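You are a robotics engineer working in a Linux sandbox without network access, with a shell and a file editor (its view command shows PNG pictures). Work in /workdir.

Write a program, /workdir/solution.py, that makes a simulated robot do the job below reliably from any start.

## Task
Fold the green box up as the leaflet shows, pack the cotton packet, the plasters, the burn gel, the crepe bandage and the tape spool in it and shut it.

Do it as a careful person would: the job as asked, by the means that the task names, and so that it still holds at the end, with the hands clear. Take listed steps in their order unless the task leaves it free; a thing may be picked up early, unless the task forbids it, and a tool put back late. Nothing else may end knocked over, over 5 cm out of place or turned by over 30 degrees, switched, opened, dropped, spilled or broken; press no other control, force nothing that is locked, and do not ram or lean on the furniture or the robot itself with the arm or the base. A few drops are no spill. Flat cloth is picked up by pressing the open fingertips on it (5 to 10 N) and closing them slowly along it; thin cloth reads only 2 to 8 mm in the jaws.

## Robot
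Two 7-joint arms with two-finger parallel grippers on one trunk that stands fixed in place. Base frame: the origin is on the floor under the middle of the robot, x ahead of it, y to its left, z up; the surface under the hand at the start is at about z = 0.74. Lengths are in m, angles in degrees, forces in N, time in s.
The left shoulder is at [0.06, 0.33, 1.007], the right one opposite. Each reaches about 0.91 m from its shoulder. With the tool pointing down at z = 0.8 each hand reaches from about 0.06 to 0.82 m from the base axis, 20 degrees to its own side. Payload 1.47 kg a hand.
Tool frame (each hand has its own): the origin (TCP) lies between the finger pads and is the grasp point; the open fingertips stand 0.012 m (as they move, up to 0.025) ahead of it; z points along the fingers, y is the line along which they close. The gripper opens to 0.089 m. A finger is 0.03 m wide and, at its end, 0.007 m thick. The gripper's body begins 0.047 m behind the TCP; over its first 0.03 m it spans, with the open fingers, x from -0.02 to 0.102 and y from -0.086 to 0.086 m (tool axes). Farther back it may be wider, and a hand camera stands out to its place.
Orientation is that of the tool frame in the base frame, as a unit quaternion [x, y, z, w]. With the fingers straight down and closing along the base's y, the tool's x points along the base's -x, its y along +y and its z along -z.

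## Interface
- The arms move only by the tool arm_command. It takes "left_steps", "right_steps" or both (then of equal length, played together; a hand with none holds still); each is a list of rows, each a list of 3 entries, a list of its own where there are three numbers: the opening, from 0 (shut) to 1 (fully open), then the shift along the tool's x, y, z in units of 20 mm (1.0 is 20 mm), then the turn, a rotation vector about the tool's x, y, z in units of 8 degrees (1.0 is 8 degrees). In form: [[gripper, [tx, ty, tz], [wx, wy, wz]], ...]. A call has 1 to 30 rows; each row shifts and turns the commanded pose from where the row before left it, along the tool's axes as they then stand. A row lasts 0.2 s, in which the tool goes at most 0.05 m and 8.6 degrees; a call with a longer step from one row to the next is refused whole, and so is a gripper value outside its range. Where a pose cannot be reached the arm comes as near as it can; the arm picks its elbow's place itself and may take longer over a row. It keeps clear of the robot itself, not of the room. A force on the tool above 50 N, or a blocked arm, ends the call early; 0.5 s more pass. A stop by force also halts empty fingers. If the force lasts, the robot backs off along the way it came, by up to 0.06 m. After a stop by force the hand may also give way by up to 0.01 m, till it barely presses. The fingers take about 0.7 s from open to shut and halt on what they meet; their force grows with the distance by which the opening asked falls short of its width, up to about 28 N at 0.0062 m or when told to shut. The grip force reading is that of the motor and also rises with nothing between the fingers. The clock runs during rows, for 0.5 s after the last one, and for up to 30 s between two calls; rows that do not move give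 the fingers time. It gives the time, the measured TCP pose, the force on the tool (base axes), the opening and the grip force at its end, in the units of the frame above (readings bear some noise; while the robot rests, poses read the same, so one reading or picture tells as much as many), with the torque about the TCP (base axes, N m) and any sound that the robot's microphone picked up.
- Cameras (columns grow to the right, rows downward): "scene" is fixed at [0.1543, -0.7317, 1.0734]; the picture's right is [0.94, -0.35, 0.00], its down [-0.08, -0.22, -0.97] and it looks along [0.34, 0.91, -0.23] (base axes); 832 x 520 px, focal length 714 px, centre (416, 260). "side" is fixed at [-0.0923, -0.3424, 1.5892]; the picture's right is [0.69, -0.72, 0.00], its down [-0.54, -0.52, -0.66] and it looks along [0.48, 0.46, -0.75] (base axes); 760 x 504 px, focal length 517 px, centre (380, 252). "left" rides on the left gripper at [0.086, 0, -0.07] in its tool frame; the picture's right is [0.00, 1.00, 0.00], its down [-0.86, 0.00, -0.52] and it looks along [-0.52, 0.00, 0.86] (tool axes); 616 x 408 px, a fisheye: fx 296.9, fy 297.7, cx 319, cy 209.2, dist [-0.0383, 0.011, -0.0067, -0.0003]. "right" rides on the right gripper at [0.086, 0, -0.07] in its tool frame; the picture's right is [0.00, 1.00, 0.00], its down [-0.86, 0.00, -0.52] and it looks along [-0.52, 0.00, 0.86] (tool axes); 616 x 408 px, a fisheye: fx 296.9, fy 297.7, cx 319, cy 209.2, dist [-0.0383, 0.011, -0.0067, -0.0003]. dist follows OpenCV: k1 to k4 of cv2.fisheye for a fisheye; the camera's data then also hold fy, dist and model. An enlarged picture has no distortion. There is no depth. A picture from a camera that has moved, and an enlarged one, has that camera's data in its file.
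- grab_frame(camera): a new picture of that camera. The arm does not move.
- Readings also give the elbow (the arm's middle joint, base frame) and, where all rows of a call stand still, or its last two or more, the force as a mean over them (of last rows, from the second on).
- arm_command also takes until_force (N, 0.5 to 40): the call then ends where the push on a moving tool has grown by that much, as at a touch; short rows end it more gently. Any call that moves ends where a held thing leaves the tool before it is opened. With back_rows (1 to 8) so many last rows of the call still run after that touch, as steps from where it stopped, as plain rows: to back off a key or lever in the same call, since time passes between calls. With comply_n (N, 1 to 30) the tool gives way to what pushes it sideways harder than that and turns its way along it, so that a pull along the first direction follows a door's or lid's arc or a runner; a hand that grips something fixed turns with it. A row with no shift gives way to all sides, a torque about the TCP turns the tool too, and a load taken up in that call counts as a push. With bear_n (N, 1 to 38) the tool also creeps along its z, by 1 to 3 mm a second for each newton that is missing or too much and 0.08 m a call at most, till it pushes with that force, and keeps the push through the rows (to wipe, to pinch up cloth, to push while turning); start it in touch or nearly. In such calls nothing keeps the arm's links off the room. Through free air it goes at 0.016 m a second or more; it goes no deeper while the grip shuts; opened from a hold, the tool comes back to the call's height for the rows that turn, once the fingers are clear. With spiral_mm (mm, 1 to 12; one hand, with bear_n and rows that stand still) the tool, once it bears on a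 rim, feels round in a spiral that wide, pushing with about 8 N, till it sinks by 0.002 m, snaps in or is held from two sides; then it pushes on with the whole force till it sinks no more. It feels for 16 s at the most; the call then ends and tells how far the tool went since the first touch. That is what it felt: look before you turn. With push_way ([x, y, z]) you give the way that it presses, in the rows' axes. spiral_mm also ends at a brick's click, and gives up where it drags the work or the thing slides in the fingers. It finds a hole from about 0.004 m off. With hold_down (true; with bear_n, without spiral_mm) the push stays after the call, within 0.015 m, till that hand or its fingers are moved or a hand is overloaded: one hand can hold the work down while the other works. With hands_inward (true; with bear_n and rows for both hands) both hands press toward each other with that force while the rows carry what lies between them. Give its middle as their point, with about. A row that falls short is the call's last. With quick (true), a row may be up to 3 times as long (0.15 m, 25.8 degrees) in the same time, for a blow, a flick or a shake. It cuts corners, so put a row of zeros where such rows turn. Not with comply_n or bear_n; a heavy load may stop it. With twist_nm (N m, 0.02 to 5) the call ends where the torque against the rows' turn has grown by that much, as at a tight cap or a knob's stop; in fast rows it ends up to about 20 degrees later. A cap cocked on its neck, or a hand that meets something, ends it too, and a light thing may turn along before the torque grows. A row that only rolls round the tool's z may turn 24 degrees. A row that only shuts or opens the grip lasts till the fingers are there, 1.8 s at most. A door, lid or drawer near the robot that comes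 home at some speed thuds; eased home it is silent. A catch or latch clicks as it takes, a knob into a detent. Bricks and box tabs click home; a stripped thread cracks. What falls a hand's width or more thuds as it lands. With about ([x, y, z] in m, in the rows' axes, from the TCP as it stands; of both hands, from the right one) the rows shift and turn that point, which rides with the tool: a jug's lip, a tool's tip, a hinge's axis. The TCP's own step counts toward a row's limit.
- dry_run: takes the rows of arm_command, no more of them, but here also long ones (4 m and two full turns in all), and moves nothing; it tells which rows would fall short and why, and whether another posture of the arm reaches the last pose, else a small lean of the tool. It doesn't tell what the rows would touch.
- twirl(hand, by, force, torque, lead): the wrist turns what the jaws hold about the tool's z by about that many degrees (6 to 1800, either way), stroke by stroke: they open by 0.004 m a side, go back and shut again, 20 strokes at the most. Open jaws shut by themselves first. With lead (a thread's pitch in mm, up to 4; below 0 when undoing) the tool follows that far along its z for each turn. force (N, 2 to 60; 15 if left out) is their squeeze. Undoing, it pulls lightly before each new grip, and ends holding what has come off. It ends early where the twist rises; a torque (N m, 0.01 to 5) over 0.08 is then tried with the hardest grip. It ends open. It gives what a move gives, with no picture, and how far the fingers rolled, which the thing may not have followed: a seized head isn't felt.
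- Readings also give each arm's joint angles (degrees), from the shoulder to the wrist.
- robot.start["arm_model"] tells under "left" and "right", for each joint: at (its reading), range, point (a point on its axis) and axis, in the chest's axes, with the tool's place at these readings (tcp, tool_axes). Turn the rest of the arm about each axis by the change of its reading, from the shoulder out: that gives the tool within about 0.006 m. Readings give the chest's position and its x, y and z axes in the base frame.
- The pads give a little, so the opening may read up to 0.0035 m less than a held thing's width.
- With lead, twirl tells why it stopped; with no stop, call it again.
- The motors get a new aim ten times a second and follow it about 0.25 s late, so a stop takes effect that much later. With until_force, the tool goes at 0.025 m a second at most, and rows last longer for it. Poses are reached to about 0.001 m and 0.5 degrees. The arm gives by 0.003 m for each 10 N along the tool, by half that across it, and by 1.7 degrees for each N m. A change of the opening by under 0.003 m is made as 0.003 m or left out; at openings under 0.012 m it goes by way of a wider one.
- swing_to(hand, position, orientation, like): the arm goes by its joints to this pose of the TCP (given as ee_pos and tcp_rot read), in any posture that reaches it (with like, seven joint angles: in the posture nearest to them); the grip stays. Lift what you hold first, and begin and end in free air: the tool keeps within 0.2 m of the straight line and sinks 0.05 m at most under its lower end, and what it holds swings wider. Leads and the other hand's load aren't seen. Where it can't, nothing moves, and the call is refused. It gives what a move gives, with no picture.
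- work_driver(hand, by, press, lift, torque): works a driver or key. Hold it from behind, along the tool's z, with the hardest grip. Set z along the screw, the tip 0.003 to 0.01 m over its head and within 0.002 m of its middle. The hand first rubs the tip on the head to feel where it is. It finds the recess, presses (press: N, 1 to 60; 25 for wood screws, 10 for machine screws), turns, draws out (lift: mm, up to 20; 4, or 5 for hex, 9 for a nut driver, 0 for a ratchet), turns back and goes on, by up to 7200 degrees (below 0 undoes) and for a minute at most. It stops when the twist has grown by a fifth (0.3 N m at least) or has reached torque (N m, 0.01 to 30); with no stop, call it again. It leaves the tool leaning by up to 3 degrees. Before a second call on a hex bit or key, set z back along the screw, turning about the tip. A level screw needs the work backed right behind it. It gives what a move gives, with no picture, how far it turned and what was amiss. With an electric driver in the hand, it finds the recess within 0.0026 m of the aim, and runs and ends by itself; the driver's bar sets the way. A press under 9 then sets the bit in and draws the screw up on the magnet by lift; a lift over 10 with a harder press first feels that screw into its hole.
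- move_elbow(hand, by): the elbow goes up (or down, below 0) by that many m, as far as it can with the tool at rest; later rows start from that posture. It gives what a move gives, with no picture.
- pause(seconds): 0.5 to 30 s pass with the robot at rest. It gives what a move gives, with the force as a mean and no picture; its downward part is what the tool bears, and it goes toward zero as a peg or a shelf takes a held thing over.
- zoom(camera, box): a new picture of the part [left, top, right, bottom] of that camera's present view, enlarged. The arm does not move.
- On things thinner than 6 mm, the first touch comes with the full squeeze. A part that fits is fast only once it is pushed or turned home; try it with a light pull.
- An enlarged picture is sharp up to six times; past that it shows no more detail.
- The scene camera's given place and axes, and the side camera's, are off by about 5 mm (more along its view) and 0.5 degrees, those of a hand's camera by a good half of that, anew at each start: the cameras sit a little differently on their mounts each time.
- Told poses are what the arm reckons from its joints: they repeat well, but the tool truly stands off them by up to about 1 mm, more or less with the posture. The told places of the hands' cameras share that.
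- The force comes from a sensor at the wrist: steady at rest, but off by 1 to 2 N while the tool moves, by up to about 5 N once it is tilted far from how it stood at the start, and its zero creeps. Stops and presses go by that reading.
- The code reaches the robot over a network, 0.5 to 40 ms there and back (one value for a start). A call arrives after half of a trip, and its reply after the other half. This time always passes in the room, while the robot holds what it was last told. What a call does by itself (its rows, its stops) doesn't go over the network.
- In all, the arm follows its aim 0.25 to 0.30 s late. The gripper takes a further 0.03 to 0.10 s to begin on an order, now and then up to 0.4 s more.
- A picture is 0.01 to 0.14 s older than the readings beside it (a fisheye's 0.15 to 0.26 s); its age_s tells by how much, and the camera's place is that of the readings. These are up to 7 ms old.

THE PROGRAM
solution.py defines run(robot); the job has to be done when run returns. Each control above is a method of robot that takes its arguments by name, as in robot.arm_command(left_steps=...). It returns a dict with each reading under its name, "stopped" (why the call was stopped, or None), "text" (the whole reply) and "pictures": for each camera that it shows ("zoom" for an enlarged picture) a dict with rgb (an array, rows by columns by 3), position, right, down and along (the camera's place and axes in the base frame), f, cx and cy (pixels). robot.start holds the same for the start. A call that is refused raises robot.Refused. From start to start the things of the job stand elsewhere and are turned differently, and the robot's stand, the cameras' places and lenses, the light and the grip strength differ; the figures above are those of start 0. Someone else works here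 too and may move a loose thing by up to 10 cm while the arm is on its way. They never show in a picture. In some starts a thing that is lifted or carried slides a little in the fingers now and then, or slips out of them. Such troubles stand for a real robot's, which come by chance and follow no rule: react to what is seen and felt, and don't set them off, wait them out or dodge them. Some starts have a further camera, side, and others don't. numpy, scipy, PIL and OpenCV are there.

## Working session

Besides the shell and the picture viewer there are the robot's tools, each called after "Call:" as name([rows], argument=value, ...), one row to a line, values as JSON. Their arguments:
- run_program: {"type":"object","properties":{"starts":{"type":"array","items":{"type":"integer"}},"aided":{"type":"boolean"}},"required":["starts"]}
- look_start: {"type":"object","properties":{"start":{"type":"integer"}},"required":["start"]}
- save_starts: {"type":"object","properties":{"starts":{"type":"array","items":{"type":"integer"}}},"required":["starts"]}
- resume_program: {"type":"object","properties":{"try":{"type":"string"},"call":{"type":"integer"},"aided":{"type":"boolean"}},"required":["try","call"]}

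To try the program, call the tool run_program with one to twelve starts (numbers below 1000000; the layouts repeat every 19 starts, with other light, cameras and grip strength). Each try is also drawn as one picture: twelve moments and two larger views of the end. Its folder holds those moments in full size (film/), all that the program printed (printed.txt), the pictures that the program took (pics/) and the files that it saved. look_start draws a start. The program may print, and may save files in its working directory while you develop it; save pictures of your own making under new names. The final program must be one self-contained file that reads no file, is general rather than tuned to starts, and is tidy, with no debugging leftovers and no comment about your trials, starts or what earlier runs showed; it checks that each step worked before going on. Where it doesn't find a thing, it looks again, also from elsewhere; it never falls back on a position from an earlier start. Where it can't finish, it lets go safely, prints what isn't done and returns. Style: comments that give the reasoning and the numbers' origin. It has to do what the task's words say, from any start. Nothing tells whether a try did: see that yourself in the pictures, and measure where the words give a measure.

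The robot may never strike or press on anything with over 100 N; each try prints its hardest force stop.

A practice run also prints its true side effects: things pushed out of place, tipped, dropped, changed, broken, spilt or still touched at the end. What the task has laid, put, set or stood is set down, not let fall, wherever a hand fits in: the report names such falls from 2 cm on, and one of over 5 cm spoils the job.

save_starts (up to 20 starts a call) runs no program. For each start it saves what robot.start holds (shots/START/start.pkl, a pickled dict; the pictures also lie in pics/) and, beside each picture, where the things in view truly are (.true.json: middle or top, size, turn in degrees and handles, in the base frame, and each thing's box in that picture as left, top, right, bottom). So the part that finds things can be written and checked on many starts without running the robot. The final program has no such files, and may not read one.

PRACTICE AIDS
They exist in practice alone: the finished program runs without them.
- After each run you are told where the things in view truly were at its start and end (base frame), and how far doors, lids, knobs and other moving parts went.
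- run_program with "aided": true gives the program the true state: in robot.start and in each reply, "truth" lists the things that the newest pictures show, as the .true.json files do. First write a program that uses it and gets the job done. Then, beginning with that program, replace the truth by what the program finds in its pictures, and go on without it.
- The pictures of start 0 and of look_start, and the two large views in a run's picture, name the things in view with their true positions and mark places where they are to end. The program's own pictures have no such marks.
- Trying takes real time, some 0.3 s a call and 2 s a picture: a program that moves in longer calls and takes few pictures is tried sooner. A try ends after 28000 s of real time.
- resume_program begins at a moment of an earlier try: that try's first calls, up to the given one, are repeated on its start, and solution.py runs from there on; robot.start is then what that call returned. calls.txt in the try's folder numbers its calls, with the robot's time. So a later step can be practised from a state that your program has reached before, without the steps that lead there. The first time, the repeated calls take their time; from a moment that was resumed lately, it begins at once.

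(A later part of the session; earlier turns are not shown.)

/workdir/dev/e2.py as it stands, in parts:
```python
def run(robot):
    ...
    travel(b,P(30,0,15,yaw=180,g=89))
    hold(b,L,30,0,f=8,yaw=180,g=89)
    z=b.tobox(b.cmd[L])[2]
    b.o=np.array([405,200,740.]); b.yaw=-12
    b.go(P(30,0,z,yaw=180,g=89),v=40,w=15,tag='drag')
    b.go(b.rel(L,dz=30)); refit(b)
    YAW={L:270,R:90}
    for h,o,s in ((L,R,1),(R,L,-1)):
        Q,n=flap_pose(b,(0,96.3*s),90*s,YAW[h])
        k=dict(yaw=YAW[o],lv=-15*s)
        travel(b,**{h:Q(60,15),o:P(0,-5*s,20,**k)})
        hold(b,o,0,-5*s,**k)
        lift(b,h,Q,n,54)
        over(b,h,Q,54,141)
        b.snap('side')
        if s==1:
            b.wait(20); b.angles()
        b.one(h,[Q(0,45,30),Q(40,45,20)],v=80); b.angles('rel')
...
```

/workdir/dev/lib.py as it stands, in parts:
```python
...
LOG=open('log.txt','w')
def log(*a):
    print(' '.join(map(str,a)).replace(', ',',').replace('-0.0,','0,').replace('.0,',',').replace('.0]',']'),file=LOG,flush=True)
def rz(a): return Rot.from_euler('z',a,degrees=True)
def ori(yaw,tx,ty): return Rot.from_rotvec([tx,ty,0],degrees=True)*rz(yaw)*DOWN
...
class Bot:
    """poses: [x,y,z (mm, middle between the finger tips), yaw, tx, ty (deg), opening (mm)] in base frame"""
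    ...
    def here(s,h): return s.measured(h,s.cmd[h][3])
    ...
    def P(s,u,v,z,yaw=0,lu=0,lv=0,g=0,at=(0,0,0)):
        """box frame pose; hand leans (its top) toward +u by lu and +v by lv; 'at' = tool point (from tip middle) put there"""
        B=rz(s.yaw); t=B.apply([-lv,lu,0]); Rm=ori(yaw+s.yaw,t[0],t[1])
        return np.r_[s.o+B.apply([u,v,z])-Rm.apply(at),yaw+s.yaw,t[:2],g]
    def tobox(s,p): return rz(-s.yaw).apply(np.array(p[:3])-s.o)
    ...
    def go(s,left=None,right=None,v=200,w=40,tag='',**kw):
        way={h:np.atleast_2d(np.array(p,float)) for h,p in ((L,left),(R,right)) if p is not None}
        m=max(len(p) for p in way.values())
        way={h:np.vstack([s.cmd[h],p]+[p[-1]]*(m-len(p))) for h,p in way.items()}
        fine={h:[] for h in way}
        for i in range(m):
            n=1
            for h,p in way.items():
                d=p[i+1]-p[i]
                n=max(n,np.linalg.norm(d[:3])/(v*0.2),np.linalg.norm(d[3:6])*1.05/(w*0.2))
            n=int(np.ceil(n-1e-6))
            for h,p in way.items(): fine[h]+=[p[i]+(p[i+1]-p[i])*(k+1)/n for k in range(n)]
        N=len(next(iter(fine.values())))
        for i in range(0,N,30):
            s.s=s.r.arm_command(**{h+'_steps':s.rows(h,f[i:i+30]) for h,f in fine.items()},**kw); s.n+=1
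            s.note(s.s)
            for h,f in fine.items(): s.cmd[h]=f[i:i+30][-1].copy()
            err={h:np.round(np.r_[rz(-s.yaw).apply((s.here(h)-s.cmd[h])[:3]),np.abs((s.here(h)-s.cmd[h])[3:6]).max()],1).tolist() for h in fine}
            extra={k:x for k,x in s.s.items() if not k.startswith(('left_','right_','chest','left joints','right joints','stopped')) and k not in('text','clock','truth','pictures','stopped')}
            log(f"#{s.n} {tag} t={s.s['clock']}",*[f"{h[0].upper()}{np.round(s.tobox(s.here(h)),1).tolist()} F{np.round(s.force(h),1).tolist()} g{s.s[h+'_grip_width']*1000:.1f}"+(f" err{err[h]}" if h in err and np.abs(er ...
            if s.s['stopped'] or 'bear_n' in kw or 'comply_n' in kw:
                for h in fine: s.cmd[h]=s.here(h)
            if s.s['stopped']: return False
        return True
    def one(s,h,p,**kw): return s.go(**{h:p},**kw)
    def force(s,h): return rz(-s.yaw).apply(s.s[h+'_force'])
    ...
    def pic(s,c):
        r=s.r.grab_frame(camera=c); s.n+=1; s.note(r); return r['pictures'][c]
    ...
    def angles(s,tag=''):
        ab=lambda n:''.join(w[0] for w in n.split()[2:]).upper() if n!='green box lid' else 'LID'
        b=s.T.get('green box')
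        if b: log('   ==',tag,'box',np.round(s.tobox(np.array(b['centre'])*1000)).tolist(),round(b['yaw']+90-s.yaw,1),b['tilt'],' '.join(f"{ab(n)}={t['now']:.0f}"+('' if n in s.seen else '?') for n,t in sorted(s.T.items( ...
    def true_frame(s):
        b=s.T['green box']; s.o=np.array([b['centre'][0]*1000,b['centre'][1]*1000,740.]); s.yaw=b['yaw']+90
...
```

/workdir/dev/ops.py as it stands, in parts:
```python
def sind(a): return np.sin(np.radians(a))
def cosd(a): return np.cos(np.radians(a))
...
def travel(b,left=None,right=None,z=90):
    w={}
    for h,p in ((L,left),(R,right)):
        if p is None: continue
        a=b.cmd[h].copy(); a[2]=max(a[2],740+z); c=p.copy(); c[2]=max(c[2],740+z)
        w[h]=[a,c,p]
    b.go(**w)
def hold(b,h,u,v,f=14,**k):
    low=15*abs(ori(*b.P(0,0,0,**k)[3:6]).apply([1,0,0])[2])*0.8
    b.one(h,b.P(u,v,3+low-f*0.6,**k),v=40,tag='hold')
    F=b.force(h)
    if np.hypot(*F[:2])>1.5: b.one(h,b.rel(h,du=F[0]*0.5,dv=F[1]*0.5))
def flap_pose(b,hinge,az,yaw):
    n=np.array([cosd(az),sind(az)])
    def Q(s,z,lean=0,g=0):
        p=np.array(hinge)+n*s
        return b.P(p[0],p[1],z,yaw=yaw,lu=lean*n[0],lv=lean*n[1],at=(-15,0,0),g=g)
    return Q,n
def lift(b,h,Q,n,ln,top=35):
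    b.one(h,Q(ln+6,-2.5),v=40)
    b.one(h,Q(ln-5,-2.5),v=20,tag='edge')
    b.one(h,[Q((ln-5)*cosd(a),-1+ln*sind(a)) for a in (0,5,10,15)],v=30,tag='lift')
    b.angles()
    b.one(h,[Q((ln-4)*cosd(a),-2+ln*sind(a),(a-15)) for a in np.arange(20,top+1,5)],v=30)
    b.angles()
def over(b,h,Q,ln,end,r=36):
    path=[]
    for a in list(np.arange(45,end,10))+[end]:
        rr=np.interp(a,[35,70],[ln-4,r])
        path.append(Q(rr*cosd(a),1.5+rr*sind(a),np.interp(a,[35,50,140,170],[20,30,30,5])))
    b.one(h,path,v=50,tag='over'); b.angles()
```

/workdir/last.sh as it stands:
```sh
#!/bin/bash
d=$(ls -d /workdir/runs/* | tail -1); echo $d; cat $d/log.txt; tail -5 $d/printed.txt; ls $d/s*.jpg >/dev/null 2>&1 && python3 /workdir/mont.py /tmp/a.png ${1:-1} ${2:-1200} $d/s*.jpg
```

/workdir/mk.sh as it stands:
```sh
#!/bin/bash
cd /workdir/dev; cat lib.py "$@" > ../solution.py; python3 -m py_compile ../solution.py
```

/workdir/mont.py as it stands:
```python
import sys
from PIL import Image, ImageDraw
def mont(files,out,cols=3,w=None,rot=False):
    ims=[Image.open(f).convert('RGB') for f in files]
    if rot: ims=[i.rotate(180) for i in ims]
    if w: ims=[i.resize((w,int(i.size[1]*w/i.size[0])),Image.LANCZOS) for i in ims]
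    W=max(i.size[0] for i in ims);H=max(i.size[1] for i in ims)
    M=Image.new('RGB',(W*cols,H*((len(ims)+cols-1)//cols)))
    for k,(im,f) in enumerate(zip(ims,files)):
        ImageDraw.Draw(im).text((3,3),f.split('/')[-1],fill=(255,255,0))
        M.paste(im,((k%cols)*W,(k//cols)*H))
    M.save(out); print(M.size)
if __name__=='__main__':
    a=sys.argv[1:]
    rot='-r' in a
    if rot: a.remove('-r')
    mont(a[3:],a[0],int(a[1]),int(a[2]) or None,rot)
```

View /tmp/a.png

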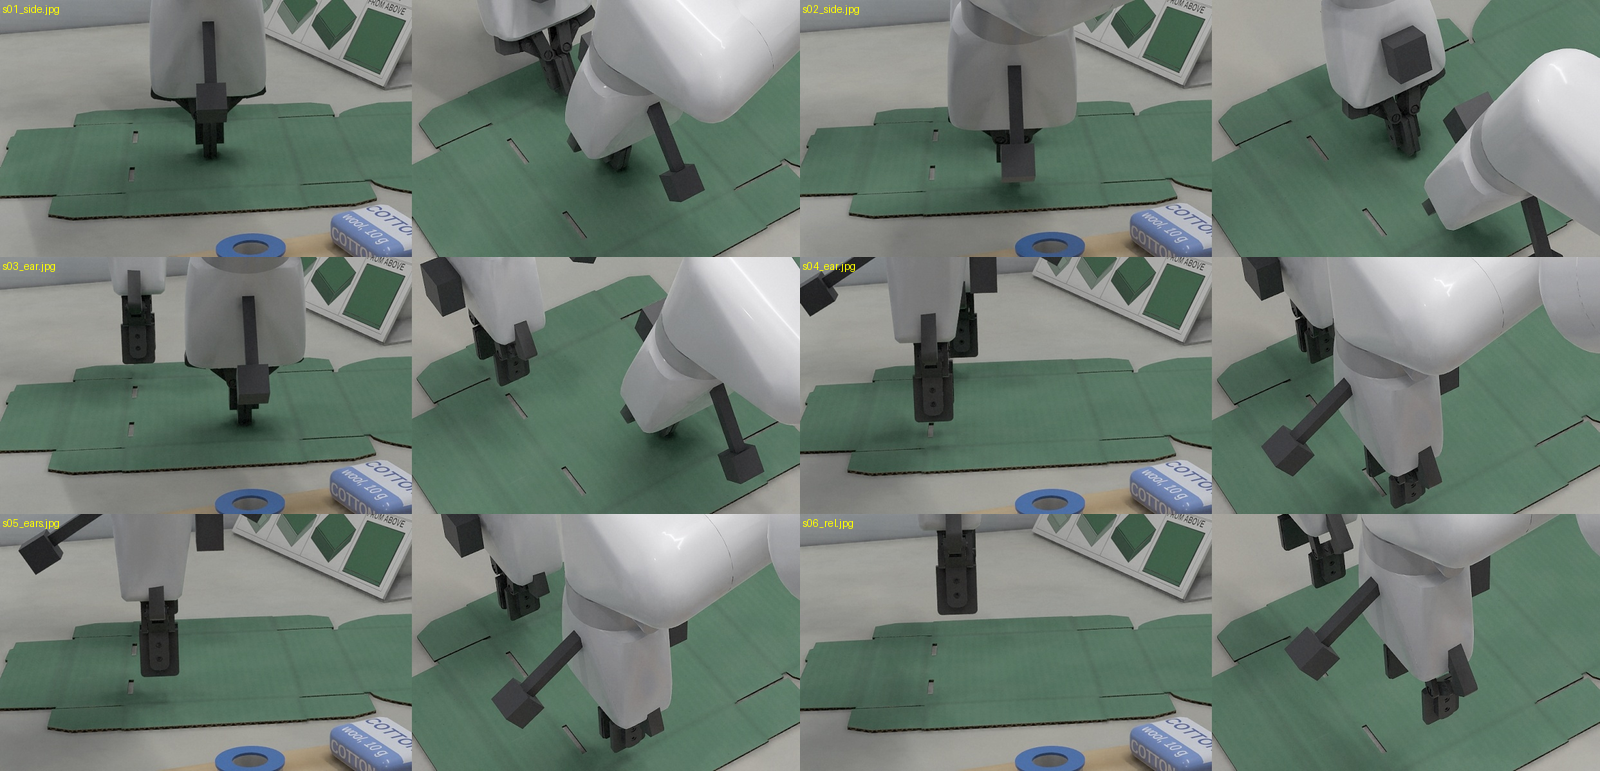

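```bash
cd /workdir; python3 - <<'EOF'
s=open('dev/lib.py').read()
s=s.replace("def log(*a):\n","QUIET=[False]\ndef log(*a):\n    if QUIET[0] and str(a[0]).startswith('#'): return\n")
open('dev/lib.py','w').write(s)
EOF
cat > dev/e1.py <<'EOF'
def run(robot):
    b=Bot(robot); b.true_frame(); P=b.P; QUIET[0]=True
    k=dict(yaw=90,lv=-25)
    travel(b,P(0,158,30,g=89,yaw=180),P(0,-15,30,**k))
    hold(b,R,0,-15,f=20,**k)
    b.pic('side')
    V=[('pad%d'%l,dict(g=89 if l<5 else 50,yaw=180,lv=l,at=(0,-44.5 if l<5 else -25,0))) for l in (3,6,10,15,20,30)]+[('back%d'%l,dict(g=0,yaw=180,lv=l,at=(0,7,0))) for l in (-3,0,3,6,10)]
    for name,k in V:
      for z in (-2,0.6):
        v0=b.tobox(np.array(b.T['green box']['centre'])*1000)[1]+96.3
        z0=max(0,sind(k['lv'])*(5 if k['g'] else 12))
        b.go([P(0,v0+60,12,**k),P(0,v0+60,z+z0,**k)],v=60)
        b.go(P(0,v0+48,z+z0,**k),v=20)
        F=b.force(L); p=b.tobox(b.here(L)[:3]+ori(*b.here(L)[3:6]).apply(k['at']))
        b.go(P(0,v0+48,z0+7,**k),v=20)
        F2=b.force(L); p2=b.tobox(b.here(L)[:3]+ori(*b.here(L)[3:6]).apply(k['at']))
        log(name,z,'edge s,z',round(p[1]-v0,1),round(p[2],1),'F',np.round(F[1:],1).tolist(),'| lift',round(p2[1]-v0,1),round(p2[2],1),np.round(F2[1:],1).tolist(),'edge height',round(54*sind(b.T['green box left side']['now']),1))
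        b.go([P(0,v0+48,z0+2,**k),P(0,v0+60,z0+2,**k)] if F2[1]>2 else P(0,v0+60,12,**k),v=50)
EOF
./mk.sh ops.py e1.py
```

```text
(no output)
```

Call:
run_program(starts=[0], aided=true)

```text
start 0: the program ran to its end; ended at 104 s after 92 calls; force stops 0; side effects: aid box is still touched; picture: runs/010_start0/film.png
truly, at the start (base frame, m): green box middle [0.381, 0.213, 0.741], turned -107.0 degrees; cotton packet middle [0.455, -0.082, 0.761], turned -82.0 degrees; green box inside top [0.383, 0.213, 0.743], turned -107.0 degrees; plasters middle [0.373, -0.172, 0.759], turned -96.0 degrees; burn gel middle [0.265, -0.123, 0.76], turned -86.0 degrees; crepe bandage middle [0.455, -0.178, 0.761], turned -90.0 degrees; tape spool middle [0.358, -0.074, 0.758], turned -90.0 degrees; goods board middle [0.363, -0.124, 0.744], turned -90.0 degrees; green box back wall middle [0.48, 0.183, 0.741], turned to -0.0 degrees (shut 90.0, open 0.0); green box left side middle [0.418, 0.331, 0.741], turned to 0.0 degrees (shut 90.0, open 0.0); green box front wall middle [0.283, 0.244, 0.741], turned to -0.0 degrees (shut 90.0, open 0.0); green box right side middle [0.345, 0.095, 0.741], turned to 0.0 degrees (shut 90.0, open 0.0); green box left back ear middle [0.516, 0.3, 0.741], turned to 0.0 degrees (shut 90.0, open 0.0); green box right back ear middle [0.443, 0.065, 0.741], turned to 0.0 degrees (shut 90.0, open 0.0); green box wall top middle [0.254, 0.253, 0.741], turned to -0.0 degrees (shut 90.0, open 0.0); green box right lid wing middle [0.544, 0.045, 0.741], turned to 0.0 degrees (shut 90.0, open 0.0)
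truly, at the end (base frame, m): green box middle [0.381, 0.213, 0.741], turned -107.0 degrees; cotton packet middle [0.455, -0.082, 0.761], turned -82.0 degrees; green box inside top [0.383, 0.213, 0.743], turned -107.0 degrees; plasters middle [0.373, -0.172, 0.759], turned -96.0 degrees; burn gel middle [0.265, -0.123, 0.76], turned -86.0 degrees; crepe bandage middle [0.455, -0.178, 0.761], turned -90.0 degrees; tape spool middle [0.358, -0.074, 0.758], turned -90.0 degrees; green box left side middle [0.418, 0.331, 0.741], turned to -0.0 degrees (shut 90.0, open 0.0); green box right side middle [0.345, 0.096, 0.742], turned to 0.0 degrees (shut 90.0, open 0.0); green box front wall middle [0.283, 0.244, 0.742], turned to 0.0 degrees (shut 90.0, open 0.0); green box back wall middle [0.48, 0.183, 0.741], turned to 0.0 degrees (shut 90.0, open 0.0); green box left front ear middle [0.319, 0.361, 0.742], turned to 0.1 degrees (shut 90.0, open 0.0); green box left back ear middle [0.515, 0.301, 0.742], turned to 0.0 degrees (shut 90.0, open 0.0); green box wall top middle [0.254, 0.252, 0.742], turned to -0.0 degrees (shut 90.0, open 0.0); green box right front ear middle [0.247, 0.126, 0.742], turned to 0.0 degrees (shut 90.0, open 0.0); green box right back ear middle [0.443, 0.065, 0.742], turned to 0.0 degrees (shut 90.0, open 0.0)
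truly, parts that move: green box back wall turns from 90 (shut) to 0 (open) degrees: -0 at the start, -0 to -0 on the way, 0 at the end; green box left side turns from 90 (shut) to 0 (open) degrees: 0 at the start, 0 to 9 on the way, -0 at the end; green box front wall turns from 90 (shut) to 0 (open) degrees: -0 at the start, -0 to -0 on the way, 0 at the end; green box right side turns from 90 (shut) to 0 (open) degrees: 0 at the start, 0 to 0 on the way, 0 at the end; green box left back ear turns from 90 (shut) to 0 (open) degrees: 0 at the start, 0 to 0 on the way, 0 at the end; green box right back ear turns from 90 (shut) to 0 (open) degrees: 0 at the start, 0 to 0 on the way, 0 at the end; green box wall top turns from 90 (shut) to 0 (open) degrees: -0 at the start, -0 to -0 on the way, -0 at the end; green box right lid wing turns from 90 (shut) to 0 (open) degrees: 0 at the start, 0 to 0 on the way, 0 at the end
```

```bash
cd /workdir; ./last.sh 2 800
```

```text
/workdir/runs/010_start0
pad3 -2 edge s,z 52.3 0.1 F [8.5,2.1] | lift 50.2 7.8 [6.9,-1.1] edge height 8.0
pad3 0.6 edge s,z 52.8 1.9 F [10.4,-0.1] | lift 52.2 7.3 [9.3,-0.6] edge height 7.1
pad6 -2 edge s,z 51.9 0.2 F [7.2,1.5] | lift 51.3 7.8 [7,-1.7] edge height 8.4
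pad6 0.6 edge s,z 48.7 3.3 F [1.4,2.1] | lift 47.9 7.7 [-0.1,0] edge height -0.0
pad10 -2 edge s,z 52.0 0.7 F [6.8,1.4] | lift 51.1 8.5 [6.2,-1.3] edge height 8.0
pad10 0.6 edge s,z 48.9 3.2 F [1.4,2.2] | lift 47.9 8.7 [-0.1,-0.1] edge height -0.0
pad15 -2 edge s,z 51.6 1.3 F [5.8,2.9] | lift 50.9 8.5 [5.9,-1.1] edge height 7.5
pad15 0.6 edge s,z 48.7 4.3 F [1.3,2.9] | lift 48.4 9.3 [-0.2,0] edge height -0.0
pad20 -2 edge s,z 50.7 3.2 F [3.3,5.9] | lift 47.5 9.8 [0.2,0.1] edge height -0.0
pad20 0.6 edge s,z 48.8 4.0 F [1.3,2.8] | lift 47.7 9.1 [0,0.2] edge height -0.0
pad30 -2 edge s,z 50.1 3.9 F [3.2,4.7] | lift 47.4 10.3 [0.3,-0.3] edge height -0.0
pad30 0.6 edge s,z 48.6 5.3 F [1.6,2.4] | lift 47.4 10.0 [0.3,-0.3] edge height -0.0
back-3 -2 edge s,z 52.0 -0.4 F [8.7,2] | lift 51.5 7.4 [6.5,-1.4] edge height 7.9
back-3 0.6 edge s,z 48.1 2.6 F [1.5,2.3] | lift 48.1 8.0 [0.4,0.3] edge height -0.0
back0 -2 edge s,z 52.1 -0.2 F [8.4,1.8] | lift 51.3 8.0 [6.6,-0.5] edge height 8.4
back0 0.6 edge s,z 47.8 2.5 F [0.6,3] | lift 48.0 8.2 [0.1,0.6] edge height -0.0
back3 -2 edge s,z 50.2 2.3 F [3.8,6.2] | lift 47.6 9.2 [0.1,0.3] edge height -0.0
back3 0.6 edge s,z 48.6 2.7 F [1.1,1.7] | lift 47.5 8.3 [-0.1,0.2] edge height -0.0
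back6 -2 edge s,z 49.9 3.1 F [3,5.2] | lift 48.0 9.6 [0.2,0.2] edge height -0.0
back6 0.6 edge s,z 47.8 3.3 F [0.3,0.4] | lift 48.4 9.1 [0.2,0.3] edge height -0.0
back10 -2 edge s,z 49.7 3.2 F [1.8,2.6] | lift 47.8 10.6 [0.3,0.4] edge height -0.0
back10 0.6 edge s,z 48.5 4.7 F [0.1,0] | lift 48.4 11.2 [0.2,0] edge height -0.0
```

```bash
cd /workdir; python3 - <<'EOF'
s=open('dev/ops.py').read()
s=s[:s.index('def flap_pose')]+'''
def flap_pose(b,hinge,az,yaw):
    n=np.array([cosd(az),sind(az)])
    sg=np.sign(ori(yaw,0,0).apply([0,1,0])[:2]@n)
    def Q(s,z,lean=5,g=60):
        p=np.array(hinge)+n*s
        return b.P(p[0],p[1],z,yaw=yaw,lu=lean*n[0],lv=lean*n[1],at=(0,sg*g/2,0),g=g)
    return Q,n
def lift(b,h,Q,n,ln,top=45):
    b.one(h,Q(ln+6,-2),v=40)
    b.one(h,Q(ln-6,-2),v=20,tag='edge')
    b.one(h,[Q((ln-6)*cosd(a),-1+ln*sind(a)) for a in (0,5,10,15)],v=30,tag='lift')
    if b.force(h)[:2]@n<2: b.angles(); raise Exception('slip')
    b.one(h,[Q((ln-5)*cosd(a),-1+(ln-4)*sind(a),5+(a-15)*.7) for a in np.arange(20,top+1,5)],v=30)
    b.angles()
def over(b,h,Q,ln,end,r=36,lean=35):
    path=[]
    for a in list(np.arange(50,end,10))+[end]:
        rr=np.interp(a,[45,75],[ln-5,r])
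        path.append(Q(rr*cosd(a),1.5+rr*sind(a),np.interp(a,[45,60],[26,lean]),g=np.interp(a,[60,110],[60,30])))
    b.one(h,path,v=50,tag='over'); b.angles()
'''
open('dev/ops.py','w').write(s)
s=open('dev/e2.py').read()
s=s.replace("flap_pose(b,(0,96.3*s),90*s,YAW[h])","flap_pose(b,(0,96.3*s),90*s,180 if h==L else 0)").replace("lv=-15*s","lv=-20*s").replace("-5*s","-10*s")
open('dev/e2.py','w').write(s)
EOF
./mk.sh ops.py e2.py
```

```text
(no output)
```

Call:
run_program(starts=[0], aided=true)

```text
start 0: the program ran to its end; ended at 91 s after 55 calls; force stops 0; side effects: none; picture: runs/011_start0/film.png
truly, at the start (base frame, m): green box middle [0.381, 0.213, 0.741], turned -107.0 degrees; cotton packet middle [0.455, -0.082, 0.761], turned -82.0 degrees; green box inside top [0.383, 0.213, 0.743], turned -107.0 degrees; plasters middle [0.373, -0.172, 0.759], turned -96.0 degrees; burn gel middle [0.265, -0.123, 0.76], turned -86.0 degrees; crepe bandage middle [0.455, -0.178, 0.761], turned -90.0 degrees; tape spool middle [0.358, -0.074, 0.758], turned -90.0 degrees; goods board middle [0.363, -0.124, 0.744], turned -90.0 degrees; green box back wall middle [0.48, 0.183, 0.741], turned to -0.0 degrees (shut 90.0, open 0.0); green box left side middle [0.418, 0.331, 0.741], turned to 0.0 degrees (shut 90.0, open 0.0); green box front wall middle [0.283, 0.244, 0.741], turned to -0.0 degrees (shut 90.0, open 0.0); green box right side middle [0.345, 0.095, 0.741], turned to 0.0 degrees (shut 90.0, open 0.0); green box left back ear middle [0.516, 0.3, 0.741], turned to 0.0 degrees (shut 90.0, open 0.0); green box right back ear middle [0.443, 0.065, 0.741], turned to 0.0 degrees (shut 90.0, open 0.0); green box wall top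 middle [0.254, 0.253, 0.741], turned to -0.0 degrees (shut 90.0, open 0.0); green box right lid wing middle [0.544, 0.045, 0.741], turned to 0.0 degrees (shut 90.0, open 0.0)
truly, at the end (base frame, m): green box middle [0.403, 0.202, 0.742], turned -103.0 degrees; cotton packet middle [0.455, -0.082, 0.761], turned -82.0 degrees; green box inside top [0.405, 0.201, 0.743], turned -103.0 degrees; plasters middle [0.373, -0.172, 0.759], turned -96.0 degrees; burn gel middle [0.265, -0.123, 0.76], turned -86.0 degrees; crepe bandage middle [0.455, -0.178, 0.761], turned -90.0 degrees; tape spool middle [0.358, -0.074, 0.758], turned -90.0 degrees; green box right side middle [0.375, 0.082, 0.742], turned to 0.0 degrees (shut 90.0, open 0.0); green box left side middle [0.432, 0.322, 0.742], turned to 0.0 degrees (shut 90.0, open 0.0); green box right front ear middle [0.276, 0.105, 0.742], turned to 0.0 degrees (shut 90.0, open 0.0); green box left front ear middle [0.332, 0.345, 0.742], turned to 0.0 degrees (shut 90.0, open 0.0); green box front wall middle [0.303, 0.225, 0.742], turned to 0.0 degrees (shut 90.0, open 0.0); green box wall top middle [0.274, 0.232, 0.742], turned to -0.0 degrees (shut 90.0, open 0.0); green box left back ear middle [0.531, 0.298, 0.742], turned to 0.0 degrees (shut 90.0, open 0.0); green box right back ear middle [0.475, 0.059, 0.742], turned to 0.0 degrees (shut 90.0, open 0.0); green box inner wall middle [0.245, 0.239, 0.742], turned to -0.0 degrees (shut 90.0, open 0.0)
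truly, parts that move: green box back wall turns from 90 (shut) to 0 (open) degrees: -0 at the start, -0 to -0 on the way, 0 at the end; green box left side turns from 90 (shut) to 0 (open) degrees: 0 at the start, 0 to 13.7 on the way, 0 at the end; green box front wall turns from 90 (shut) to 0 (open) degrees: -0 at the start, -0 to -0 on the way, 0 at the end; green box right side turns from 90 (shut) to 0 (open) degrees: 0 at the start, 0 to 11.5 on the way, 0 at the end; green box left back ear turns from 90 (shut) to 0 (open) degrees: 0 at the start, 0 to 0 on the way, 0 at the end; green box right back ear turns from 90 (shut) to 0 (open) degrees: 0 at the start, 0 to 0 on the way, 0 at the end; green box wall top turns from 90 (shut) to 0 (open) degrees: -0 at the start, -0 to -0 on the way, -0 at the end; green box right lid wing turns from 90 (shut) to 0 (open) degrees: 0 at the start, 0 to 0 on the way, 0 at the end
```

```bash
cd /workdir; ./last.sh 2 800
```

```text
/workdir/runs/011_start0
#1  t=5.6 L[30.5,0.8,14.9] F[0.4,-0.1,-0.1] g88.8  
#2 hold t=6.8 L[31.2,0.1,2.7] F[-2.7,0.3,9.9] g89.1 err[1.2,0.1,4.5,0.2]  
#3  t=7.5 L[31.3,0.1,2.7] F[-1,0.1,8.9] g89.1 err[2.6,0,4.5,0.2]  
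#4 drag t=8.8 L[30.1,0.2,1.9] F[-4,0.5,10.4] g90.0 err[0.1,0.2,3.7,0.2]  
#5  t=9.8 L[30.4,0.6,28.5] F[0.2,0.1,0] g88.8  
frame [403.6,202,740] -13.5
#7  t=13.9 L[0.2,126.6,18] F[-0.2,0.1,0] g60.0 R[-0.9,-9.9,20.1] F[0.3,-0.2,-0.8] g0.0  
#8 hold t=15.1 R[0.1,-8.9,7.2] F[0.1,-4.2,13] g0.0 err[0.1,1.1,8.5,0.3]  
#9  t=15.8 R[0.2,-8.9,7.4] F[0.6,0,10.6] g0.0 err[0.1,3.2,8.7,0.6]  
#10  t=17.0 L[0.7,126.9,2.5] F[-1.4,0.2,3.6] g60.0 err[0.7,0.5,1.9,0.4] R[0.2,-8.9,7.4] F[0.6,-0.1,10.6] g0.0  
#11 edge t=18.1 L[1.6,118.5,2.2] F[0.1,6.5,1.6] g61.2 err[1.6,4.1,1.6,0.7] R[-0.1,-9.9,7.4] F[0.3,-2.1,11.5] g0.0  
#12 lift t=19.5 L[0.9,116.5,15.7] F[1.1,6.3,-1.7] g60.9 err[0.9,3.7,0.1,0.5] R[-0.3,-10.2,7.3] F[0.2,-3.1,12] g0.0  
#13  t=21.2 L[1.1,104.2,48.6] F[0.1,0.4,0.2] g60.0 R[-0.3,-10.3,7.3] F[0.1,-2.6,11.7] g0.0  
   ==  box [0,-1,1] 0.5 0 
#14 over t=24.0 L[0.6,56.3,32.9] F[0.1,0.1,-0.1] g29.7 R[-0.3,-10.2,7.3] F[0.1,-2.9,11.7] g0.0  
   ==  box [0,-1,1] 0.5 0 
   == side box [0,-1,1] 0.5 0 
#17 wait L[0.8,56.6,33.1] F[0,0.1,0] R[-0.2,-9.9,7.4] F[0.2,-2.3,11.4]
   ==  box [0,0,1] 0.5 0 
#18  t=46.2 L[0.9,108.2,56.5] F[-0.5,0.2,0.3] g60.0 R[-0.2,-9.9,7.4] F[-0.1,-2.7,12] g0.0  
   == rel box [0,0,1] 0.5 0 
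#19  t=47.1 R[0,-12.9,28.7] F[-0.1,0,-0.7] g0.0  
frame [403.2,200.8,740] -13.2
#21  t=51.7 L[0.4,10.5,20.3] F[-0.3,0.1,0.2] g0.0 R[-0.7,-126.3,18] F[0,0.1,-0.4] g60.0  
#22 hold t=52.8 L[1.2,11,7.1] F[-7.8,-1,22.2] g0.0 err[1.2,1,8.4,0.3]  
#23  t=53.6 L[1.2,11,7.1] F[-2.4,-0.4,18.2] g0.0 err[5.1,1.5,8.4,0.5]  
#24  t=54.7 L[1.2,11.1,7.1] F[-2.2,-0.4,18.2] g0.0 R[-0.2,-126.1,2.9] F[0.5,-1,3.5] g60.3 err[-0.2,0.3,2.3,0.3]  
#25 edge t=55.9 L[1.2,11.1,7.1] F[-2.2,-0.2,17.9] g0.0 R[0,-118.3,2.2] F[-0.4,-7.2,4.9] g61.5 err[0,-3.9,1.6,0.7]  
#26 lift t=57.2 L[1.3,11.8,7.1] F[-2,2.1,17.5] g0.0 R[-0.1,-116.4,13.9] F[0.5,-5.7,-2.4] g60.9 err[-0.1,-3.6,-1.7,0.5]  
#27  t=59.0 L[1.3,11.8,7.1] F[-2.3,2,17.9] g0.0 R[-0.7,-103.9,48.3] F[0.5,-0.3,-0.5] g60.0  
   ==  box [1,1,1] 0.2 0 
#28 over t=61.9 L[1.3,11.8,7.1] F[-2.2,1.8,17.7] g0.0 R[0.1,-56.4,34.2] F[0.3,-0.3,-0.9] g30.0 err[0.1,-0.3,1.5,0.2]  
   ==  box [1,1,1] 0.2 0 
   == side box [1,1,1] 0.2 0 
#31  t=64.3 L[1.4,11.8,7.1] F[-2.3,1.8,17.7] g0.0 R[-0.1,-108.1,56.2] F[0.4,0.2,-0.4] g60.0  
   == rel box [1,1,1] 0.2 0 
#32  t=65.1 L[-4.2,9.8,28] F[0,0.2,-0.1] g0.0  
frame [403.2,201.6,740] -13.2
#34  t=69.9 L[-113.7,181,30.8] F[-0.2,0.3,0.2] g88.5 err[1.3,1,0.8,0.3] R[30.1,-40.6,21.3] F[0.4,0.1,-0.4] g0.0 err[0.1,-0.6,1.3,0.2]  
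#35 hold t=71.0 R[30.2,-38.5,7.4] F[0.4,-3.3,11.8] g0.0 err[0.2,1.5,8.7,0.4]  
#36  t=71.8 R[30.2,-38.5,7.5] F[-0.1,-0.3,10.4] g0.0 err[0.1,3.1,8.8,0.5]  
#37  t=73.5 L[-111.1,121,28.4] F[0,0.2,0.8] g49.5 R[30.2,-38.5,7.5] F[-0.1,-0.4,10.8] g0.0  
   ==  box [0,2,1] 0.2 0 
#38  t=75.4 L[-94.1,88.9,28.7] F[-0.4,0.2,0.2] g44.7 R[30.2,-38.5,7.5] F[-0.1,-0.6,11.2] g0.0  
   ==  box [0,2,1] 0.2 0 
#39  t=76.7 L[-63.9,84.2,28.5] F[-0.4,0.2,0.3] g32.1 R[30.2,-38.5,7.5] F[-0.4,-0.6,11.2] g0.0  
   ==  box [0,2,1] 0.2 0 
   == ear box [0,2,1] 0.2 0 
#42  t=78.6 L[-42.1,94,28.2] F[-0.1,0.3,0.3] g9.3 R[30.2,-38.5,7.5] F[-0.1,-0.5,10.9] g0.0  
   ==  box [0,2,1] 0.2 0 
#43  t=82.8 R[-112,-165.4,28.9] F[-0.3,0,-0.2] g50.1  
#44  t=84.3 R[-111.2,-121,28.4] F[0.2,0.1,-0.1] g50.1  
   ==  box [0,0,2] 0.2 0 
#45  t=85.7 R[-94.4,-89.1,28.9] F[0.1,-0.1,-0.3] g44.7  
   ==  box [0,0,2] 0.2 0 
#46  t=87.0 R[-65.2,-84.8,28.3] F[-0.4,0.1,-0.3] g32.1  
   ==  box [0,0,2] 0.2 0 
   == ear box [0,0,2] 0.2 0 
#49  t=88.9 R[-43.2,-93.9,28.9] F[-0.3,0.1,-0.2] g9.6  
   ==  box [0,0,2] 0.2 0 
   == ears box [0,0,2] 0.2 0 
#52  t=89.8 L[-42.1,93.6,28.4] F[-0.2,-0.1,0.4] g49.2 R[-43.3,-93.7,28.7] F[-0.5,0.3,0] g49.5  
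#53  t=90.8 L[-42.5,93.3,88.6] F[0,-0.1,0.1] g49.2 R[-43.2,-94,88.7] F[0.2,-0.1,-0.7] g49.5  
   == rel box [0,0,2] 0.2 0 
(1600, 771)
```

View /tmp/a.png

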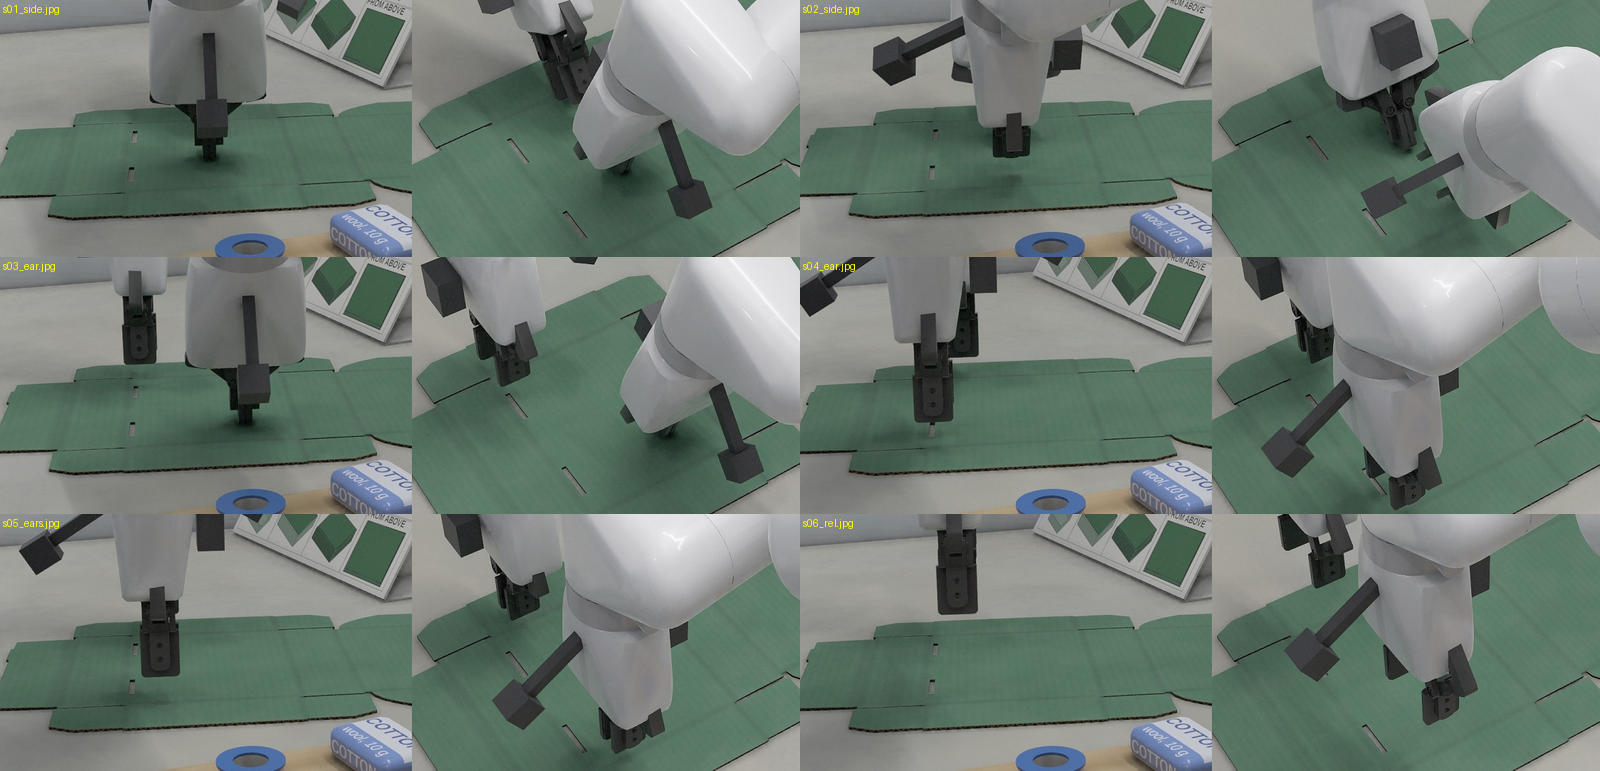

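```bash
cd /workdir; python3 - <<'EOF'
s=open('dev/ops.py').read()
s=s[:s.index('def lift')]+'''
def lift(b,h,Q,n,ln,top=45,push=13):
    b.one(h,Q(ln+6,-2),v=40)
    r=ln-7
    b.one(h,Q(r,-2),v=20,tag='edge')
    r-=np.clip((push-b.force(h)[:2]@n)*0.7,0,8)
    b.one(h,[Q(r,-2)]+[Q(r*cosd(a),-1+r*sind(a)) for a in (7,14,21)],v=40,tag='lift')
    if b.force(h)[:2]@n<2: b.angles(); raise Exception('slip')
    b.one(h,[Q(r*cosd(a),-1+r*sind(a)) for a in np.linspace(21,top,4)[1:]],v=40)
    b.angles()
    b.one(h,[Q((ln+5)*cosd(top),(ln+5)*sind(top)),Q(ln+5,25),Q(ln+5,5,25)],v=80); b.angles()
def over(b,h,Q,ln,end,r=38,lean=35):
    path=[]
    for a in list(np.arange(10,end,15))+[end]:
        path.append(Q(r*cosd(a),1.5+r*sind(a),np.interp(a,[0,30],[25,lean]),g=np.interp(a,[60,110],[60,30])))
    b.one(h,path,v=60,tag='over'); b.angles()
'''
s=s.replace('f=14','f=24')
open('dev/ops.py','w').write(s)
s=open('dev/lib.py').read()
s=s.replace("if h in err or np.abs(s.force(h)).max()>2]","if h in err or np.abs(s.force(h)-s.lf[h]).max()>3]").replace("            if s.s['stopped'] or 'bear_n'","            s.lf={h:s.force(h) for h in (L,R)}\n            if s.s['stopped'] or 'bear_n'").replace("s.n=0","s.n=0; s.lf={L:0,R:0}")
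open('dev/lib.py','w').write(s)
EOF
./mk.sh ops.py e2.py
```

```text
(no output)
```

Call:
run_program(starts=[0], aided=true)

```text
start 0: the program ran to its end; ended at 95 s after 57 calls; force stops 0; side effects: none; picture: runs/012_start0/film.png
truly, at the start (base frame, m): green box middle [0.381, 0.213, 0.741], turned -107.0 degrees; cotton packet middle [0.455, -0.082, 0.761], turned -82.0 degrees; green box inside top [0.383, 0.213, 0.743], turned -107.0 degrees; plasters middle [0.373, -0.172, 0.759], turned -96.0 degrees; burn gel middle [0.265, -0.123, 0.76], turned -86.0 degrees; crepe bandage middle [0.455, -0.178, 0.761], turned -90.0 degrees; tape spool middle [0.358, -0.074, 0.758], turned -90.0 degrees; goods board middle [0.363, -0.124, 0.744], turned -90.0 degrees; green box back wall middle [0.48, 0.183, 0.741], turned to -0.0 degrees (shut 90.0, open 0.0); green box left side middle [0.418, 0.331, 0.741], turned to 0.0 degrees (shut 90.0, open 0.0); green box front wall middle [0.283, 0.244, 0.741], turned to -0.0 degrees (shut 90.0, open 0.0); green box right side middle [0.345, 0.095, 0.741], turned to 0.0 degrees (shut 90.0, open 0.0); green box left back ear middle [0.516, 0.3, 0.741], turned to 0.0 degrees (shut 90.0, open 0.0); green box right back ear middle [0.443, 0.065, 0.741], turned to 0.0 degrees (shut 90.0, open 0.0); green box wall top middle [0.254, 0.253, 0.741], turned to -0.0 degrees (shut 90.0, open 0.0); green box right lid wing middle [0.544, 0.045, 0.741], turned to 0.0 degrees (shut 90.0, open 0.0)
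truly, at the end (base frame, m): green box middle [0.4, 0.154, 0.742], turned -95.0 degrees; cotton packet middle [0.455, -0.082, 0.761], turned -82.0 degrees; green box inside top [0.402, 0.154, 0.743], turned -95.0 degrees; plasters middle [0.373, -0.172, 0.759], turned -96.0 degrees; burn gel middle [0.265, -0.123, 0.76], turned -86.0 degrees; crepe bandage middle [0.455, -0.178, 0.761], turned -90.0 degrees; tape spool middle [0.358, -0.074, 0.758], turned -90.0 degrees; green box left side middle [0.409, 0.255, 0.768], turned to 80.6 degrees (shut 90.0, open 0.0); green box left front ear middle [0.307, 0.264, 0.768], turned to 0.1 degrees (shut 90.0, open 0.0); green box front wall middle [0.297, 0.163, 0.742], turned to -0.0 degrees (shut 90.0, open 0.0); green box wall top middle [0.267, 0.166, 0.742], turned to 0.4 degrees (shut 90.0, open 0.0); green box right front ear middle [0.287, 0.041, 0.743], turned to 0.0 degrees (shut 90.0, open 0.0); green box right side middle [0.389, 0.032, 0.743], turned to 3.2 degrees (shut 90.0, open 0.0); green box inner wall middle [0.238, 0.168, 0.742], turned to 1.2 degrees (shut 90.0, open 0.0); green box left back ear middle [0.511, 0.247, 0.768], turned to -1.2 degrees (shut 90.0, open 0.0); green box back wall middle [0.503, 0.145, 0.742], turned to 0.0 degrees (shut 90.0, open 0.0)
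truly, parts that move: green box back wall turns from 90 (shut) to 0 (open) degrees: -0 at the start, -0 to 2 on the way, 0 at the end; green box left side turns from 90 (shut) to 0 (open) degrees: 0 at the start, 0 to 135.5 on the way, 80.6 at the end; green box front wall turns from 90 (shut) to 0 (open) degrees: -0 at the start, -7.7 to 0.1 on the way, -0 at the end; green box right side turns from 90 (shut) to 0 (open) degrees: 0 at the start, 0 to 12.8 on the way, 3.2 at the end; green box left back ear turns from 90 (shut) to 0 (open) degrees: 0 at the start, -2.4 to 0 on the way, -1.2 at the end; green box right back ear turns from 90 (shut) to 0 (open) degrees: 0 at the start, 0 to 1.7 on the way, 1.1 at the end; green box wall top turns from 90 (shut) to 0 (open) degrees: -0 at the start, -0 to 3.9 on the way, 0.4 at the end; green box right lid wing turns from 90 (shut) to 0 (open) degrees: 0 at the start, 0 to 0 on the way, 0 at the end
```

```bash
cd /workdir; ./last.sh 2 800
```

```text
/workdir/runs/012_start0
#1  t=5.6 L[29.5,0.5,15.2] F[0,-0.1,-0.4] g88.8  
#2 hold t=6.7 L[31.2,0.6,2.7] F[-3.1,0.7,10.3] g89.1 err[1.2,0.6,4.5,0.3]  
#3  t=7.5 L[31.2,0.6,2.7] F[-1.1,0,8.8] g89.1 err[2.7,0.2,4.5,0.3]  
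#4 drag t=8.8 L[30.2,0.4,1.9] F[-3.7,0.7,9.8] g89.7 err[0.2,0.4,3.7,0.4]  
#5  t=9.8 L[30.4,0.7,28.5] F[0.2,0.1,0] g88.8  
frame [404,201,740] -13.3
#7  t=13.9 L[0.5,127.5,17.6] F[-0.3,-0.2,0] g60.0 R[-0.4,-10.4,20.3] F[0.1,0.2,-0.9] g0.0  
#8 hold t=15.3 R[0.3,-8.1,7.1] F[-0.3,-7.5,21.3] g0.0 err[0.3,1.9,14.4,0.3]  
#9  t=16.0 R[0.4,-8.1,7.3] F[0.9,1.3,17.6] g0.0 err[0.5,5.7,14.6,1]  
#10  t=17.2 L[0.5,128.1,2.4] F[-1.1,0,3.5] g60.3 err[0.5,1.7,1.8,0.2]  
#11 edge t=18.5 L[1.2,119.1,2.2] F[0.2,8.8,1.5] g61.5 err[1.2,5.7,1.6,0.6] R[0,-9.7,7.4] F[0.9,-2,18.6] g0.0  
#12 lift t=19.9 L[0.7,114.5,17.5] F[-0.7,11.7,-0.6] g62.1 err[0.7,6.9,0.1,0.6] R[0.2,-10.9,7.2] F[0.4,-5.3,20.5] g0.0  
#13  t=21.0 L[1.1,104.7,34.7] F[-1.8,11.8,4] g62.4 err[1.1,7.2,1.9,0.7]  
   ==  box [0,-1,1] 0.3 0 LS=38
#14  t=22.8 L[0.9,129,18] F[0,0,-0.5] g60.0  
   ==  box [0,-1,1] 0.3 0 LS=14
#15 over t=25.6 L[2,57.2,36.8] F[0,3.5,3.9] g30.9 err[2,2.7,2.7,0.4]  
   ==  box [0,-1,1] 0.3 0 LBE=-1 LFE=-1 LS=135
   == side box [0,-1,1] 0.3 0 LBE=-1 LFE=-1 LS=135
#18 wait L[1.9,57,36.7] F[0,3.1,3.7] R[0.2,-10.8,7.3] F[0.6,-4.8,20.1]
   ==  box [0,-1,1] 0.3 0 LBE=-2 LFE=-2 LS=136
#19  t=47.8 L[0.7,108.7,55.8] F[0,-0.1,0] g59.7  
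   == rel box [0,-1,1] 0.3 0 LBE=-1 LFE=-1 LS=81
#20  t=48.5 R[-0.2,-14,23.1] F[0.6,-0.3,-1] g0.0  
frame [403.4,198.8,740] -13.0
#22  t=52.4 L[0,11.4,20.2] F[0.1,0.1,0.3] g0.0 err[0,1.4,0.2,0.3] R[-0.5,-127.2,18] F[-0.3,-0.2,0] g59.7  
#23 hold t=53.7 L[0.7,11.2,7] F[-14.7,0.5,38.9] g0.0 err[0.7,1.2,14.3,0.5]  
#24  t=54.5 L[0.7,11.2,7.1] F[-2.7,-2.5,31.5] g0.0 err[8,0.9,14.4,0.9]  
#25  t=55.6 R[-0.6,-127,2.7] F[-0.3,-1.8,4] g60.3 err[-0.6,-0.6,2.1,0.3]  
#26 edge t=57.0 R[0.1,-118.3,2.1] F[-0.2,-9,6] g61.5 err[0.1,-4.9,1.5,0.8]  
#27 lift t=58.3 R[0.4,-115.4,13.8] F[0,-10.4,-1.6] g61.5 err[0.4,-7.7,-3.7,1.1]  
#28  t=60.2 R[0.5,-98.7,34] F[-0.1,-0.3,-0.4] g59.7  
   ==  box [1,3,1] 0.0 0 LBE=-1 LFE=-1 LS=80 RS=3
#29  t=62.0 R[-0.4,-128.6,18.7] F[0.5,0.1,-0.4] g59.7  
   ==  box [1,3,1] 0.0 0 LBE=-1 LFE=-1 LS=80 RS=3
#30 over t=64.8 R[0.3,-55.1,34.4] F[0.9,-0.4,-0.7] g30.0  
   ==  box [1,3,1] 0.0 0 LBE=-1 LFE=-1 LS=80 RS=3
   == side box [1,3,1] 0.0 0 LBE=-1 LFE=-1 LS=80 RS=3
#33  t=67.3 R[-0.8,-108.5,55] F[0.4,0,-0.4] g60.0  
   == rel box [1,3,1] 0.0 0 LBE=-1 LFE=-1 LS=80 RS=3
#34  t=68.8 L[-6.2,10.3,23.8] F[0.1,0.2,0.3] g0.0  
frame [403,201.8,740] -13.2
#36  t=73.5 L[-113.4,180.7,30.3] F[-0.1,0.4,0.4] g88.8 err[1.6,0.7,0.3,0.3] R[31,-40.2,20.5] F[0.4,0.3,-0.6] g0.0  
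#37 hold t=74.9 R[31.5,-38.6,7.3] F[0.2,-8.8,22] g0.0 err[1.5,1.4,14.6,0.2]  
#38  t=75.7 R[31.5,-38.5,7.5] F[1,1.5,18.4] g0.0 err[1.4,5.9,14.8,0.9]  
#39  t=77.4 L[-110.9,121.3,28.8] F[-0.1,3,-0.1] g49.5 err[1.1,1.3,0.8,0.2]  
   ==  box [-1,2,2] 0.2 0 FW=-1 LBE=-1? LFE=15 LS=100 RS=3 WT=1
#40  t=78.8 L[-96.3,89.5,28.2] F[-3.8,4.9,1.5] g45.9 err[-1.3,1,0.2,0.4]  
   ==  box [0,1,4] 0.2 2 BW=2 FW=-8 IW=2 LBE=-2 LFE=13 LS=124 RBE=2 RS=3 WT=4
#41  t=80.1 L[-63.8,84.7,29] F[-2.1,2.5,2.2] g32.4  
   ==  box [0,1,1] 0.2 0 IW=1 LBE=-1 LS=135 RBE=1 RS=3
   == ear box [0,1,1] 0.2 0 IW=1 LBE=-1 LFE=-1 LS=135 RBE=1 RS=3
#44  t=82.0 L[-41.5,93.4,29] F[-0.9,1.2,1] g9.6 err[1.5,0.4,1,0.3]  
   ==  box [0,1,1] 0.2 0 IW=1? LBE=-1 LS=124 RBE=1 RS=3
#45  t=86.2 R[-112.5,-165.1,28.9] F[-0.1,-0.1,0.2] g50.1  
#46  t=87.7 R[-111.4,-120.3,28.3] F[-0.4,-0.2,-0.1] g50.1  
   ==  box [3,-28,2] 5.2 0 IW=1 LBE=-1 LS=82 RBE=1? RS=3
#47  t=89.0 R[-94.1,-89.7,28.6] F[-0.2,-0.1,0] g45.3  
   ==  box [4,-29,2] 5.2 0 IW=1 LBE=-1 LS=82 RBE=1? RS=3
#48  t=90.4 R[-64.6,-83.9,29] F[0.1,0.4,-0.1] g32.1  
   ==  box [4,-29,2] 5.2 0 IW=1 LBE=-1 LS=82 RBE=1? RS=3
   == ear box [4,-29,2] 5.2 0 IW=1 LBE=-1 LS=82 RBE=1? RS=3
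#51  t=92.3 R[-43,-93.8,28.4] F[-0.1,0,-0.1] g9.3  
   ==  box [4,-29,2] 5.2 0 IW=1 LBE=-1 LS=81 RBE=1 RS=3
   == ears box [4,-29,2] 5.2 0 IW=1 LBE=-1 LS=81 RBE=1 RS=3
#54  t=93.7 L[-41.3,93.5,28.8] F[0,0.1,0.4] g50.1 err[1.7,0.5,0.8,0.3] R[-43.1,-93.6,28.9] F[-0.2,0.1,0.1] g50.4  
#55  t=94.8 L[-41.8,93.6,88.3] F[0,0.1,0.3] g50.1 R[-43.2,-93.7,88.6] F[-0.4,-0.1,0.1] g50.4  
   == rel box [8,-47,2] 8.2 0 IW=1 LBE=-1 LS=81 RBE=1? RS=3
(1600, 771)
```

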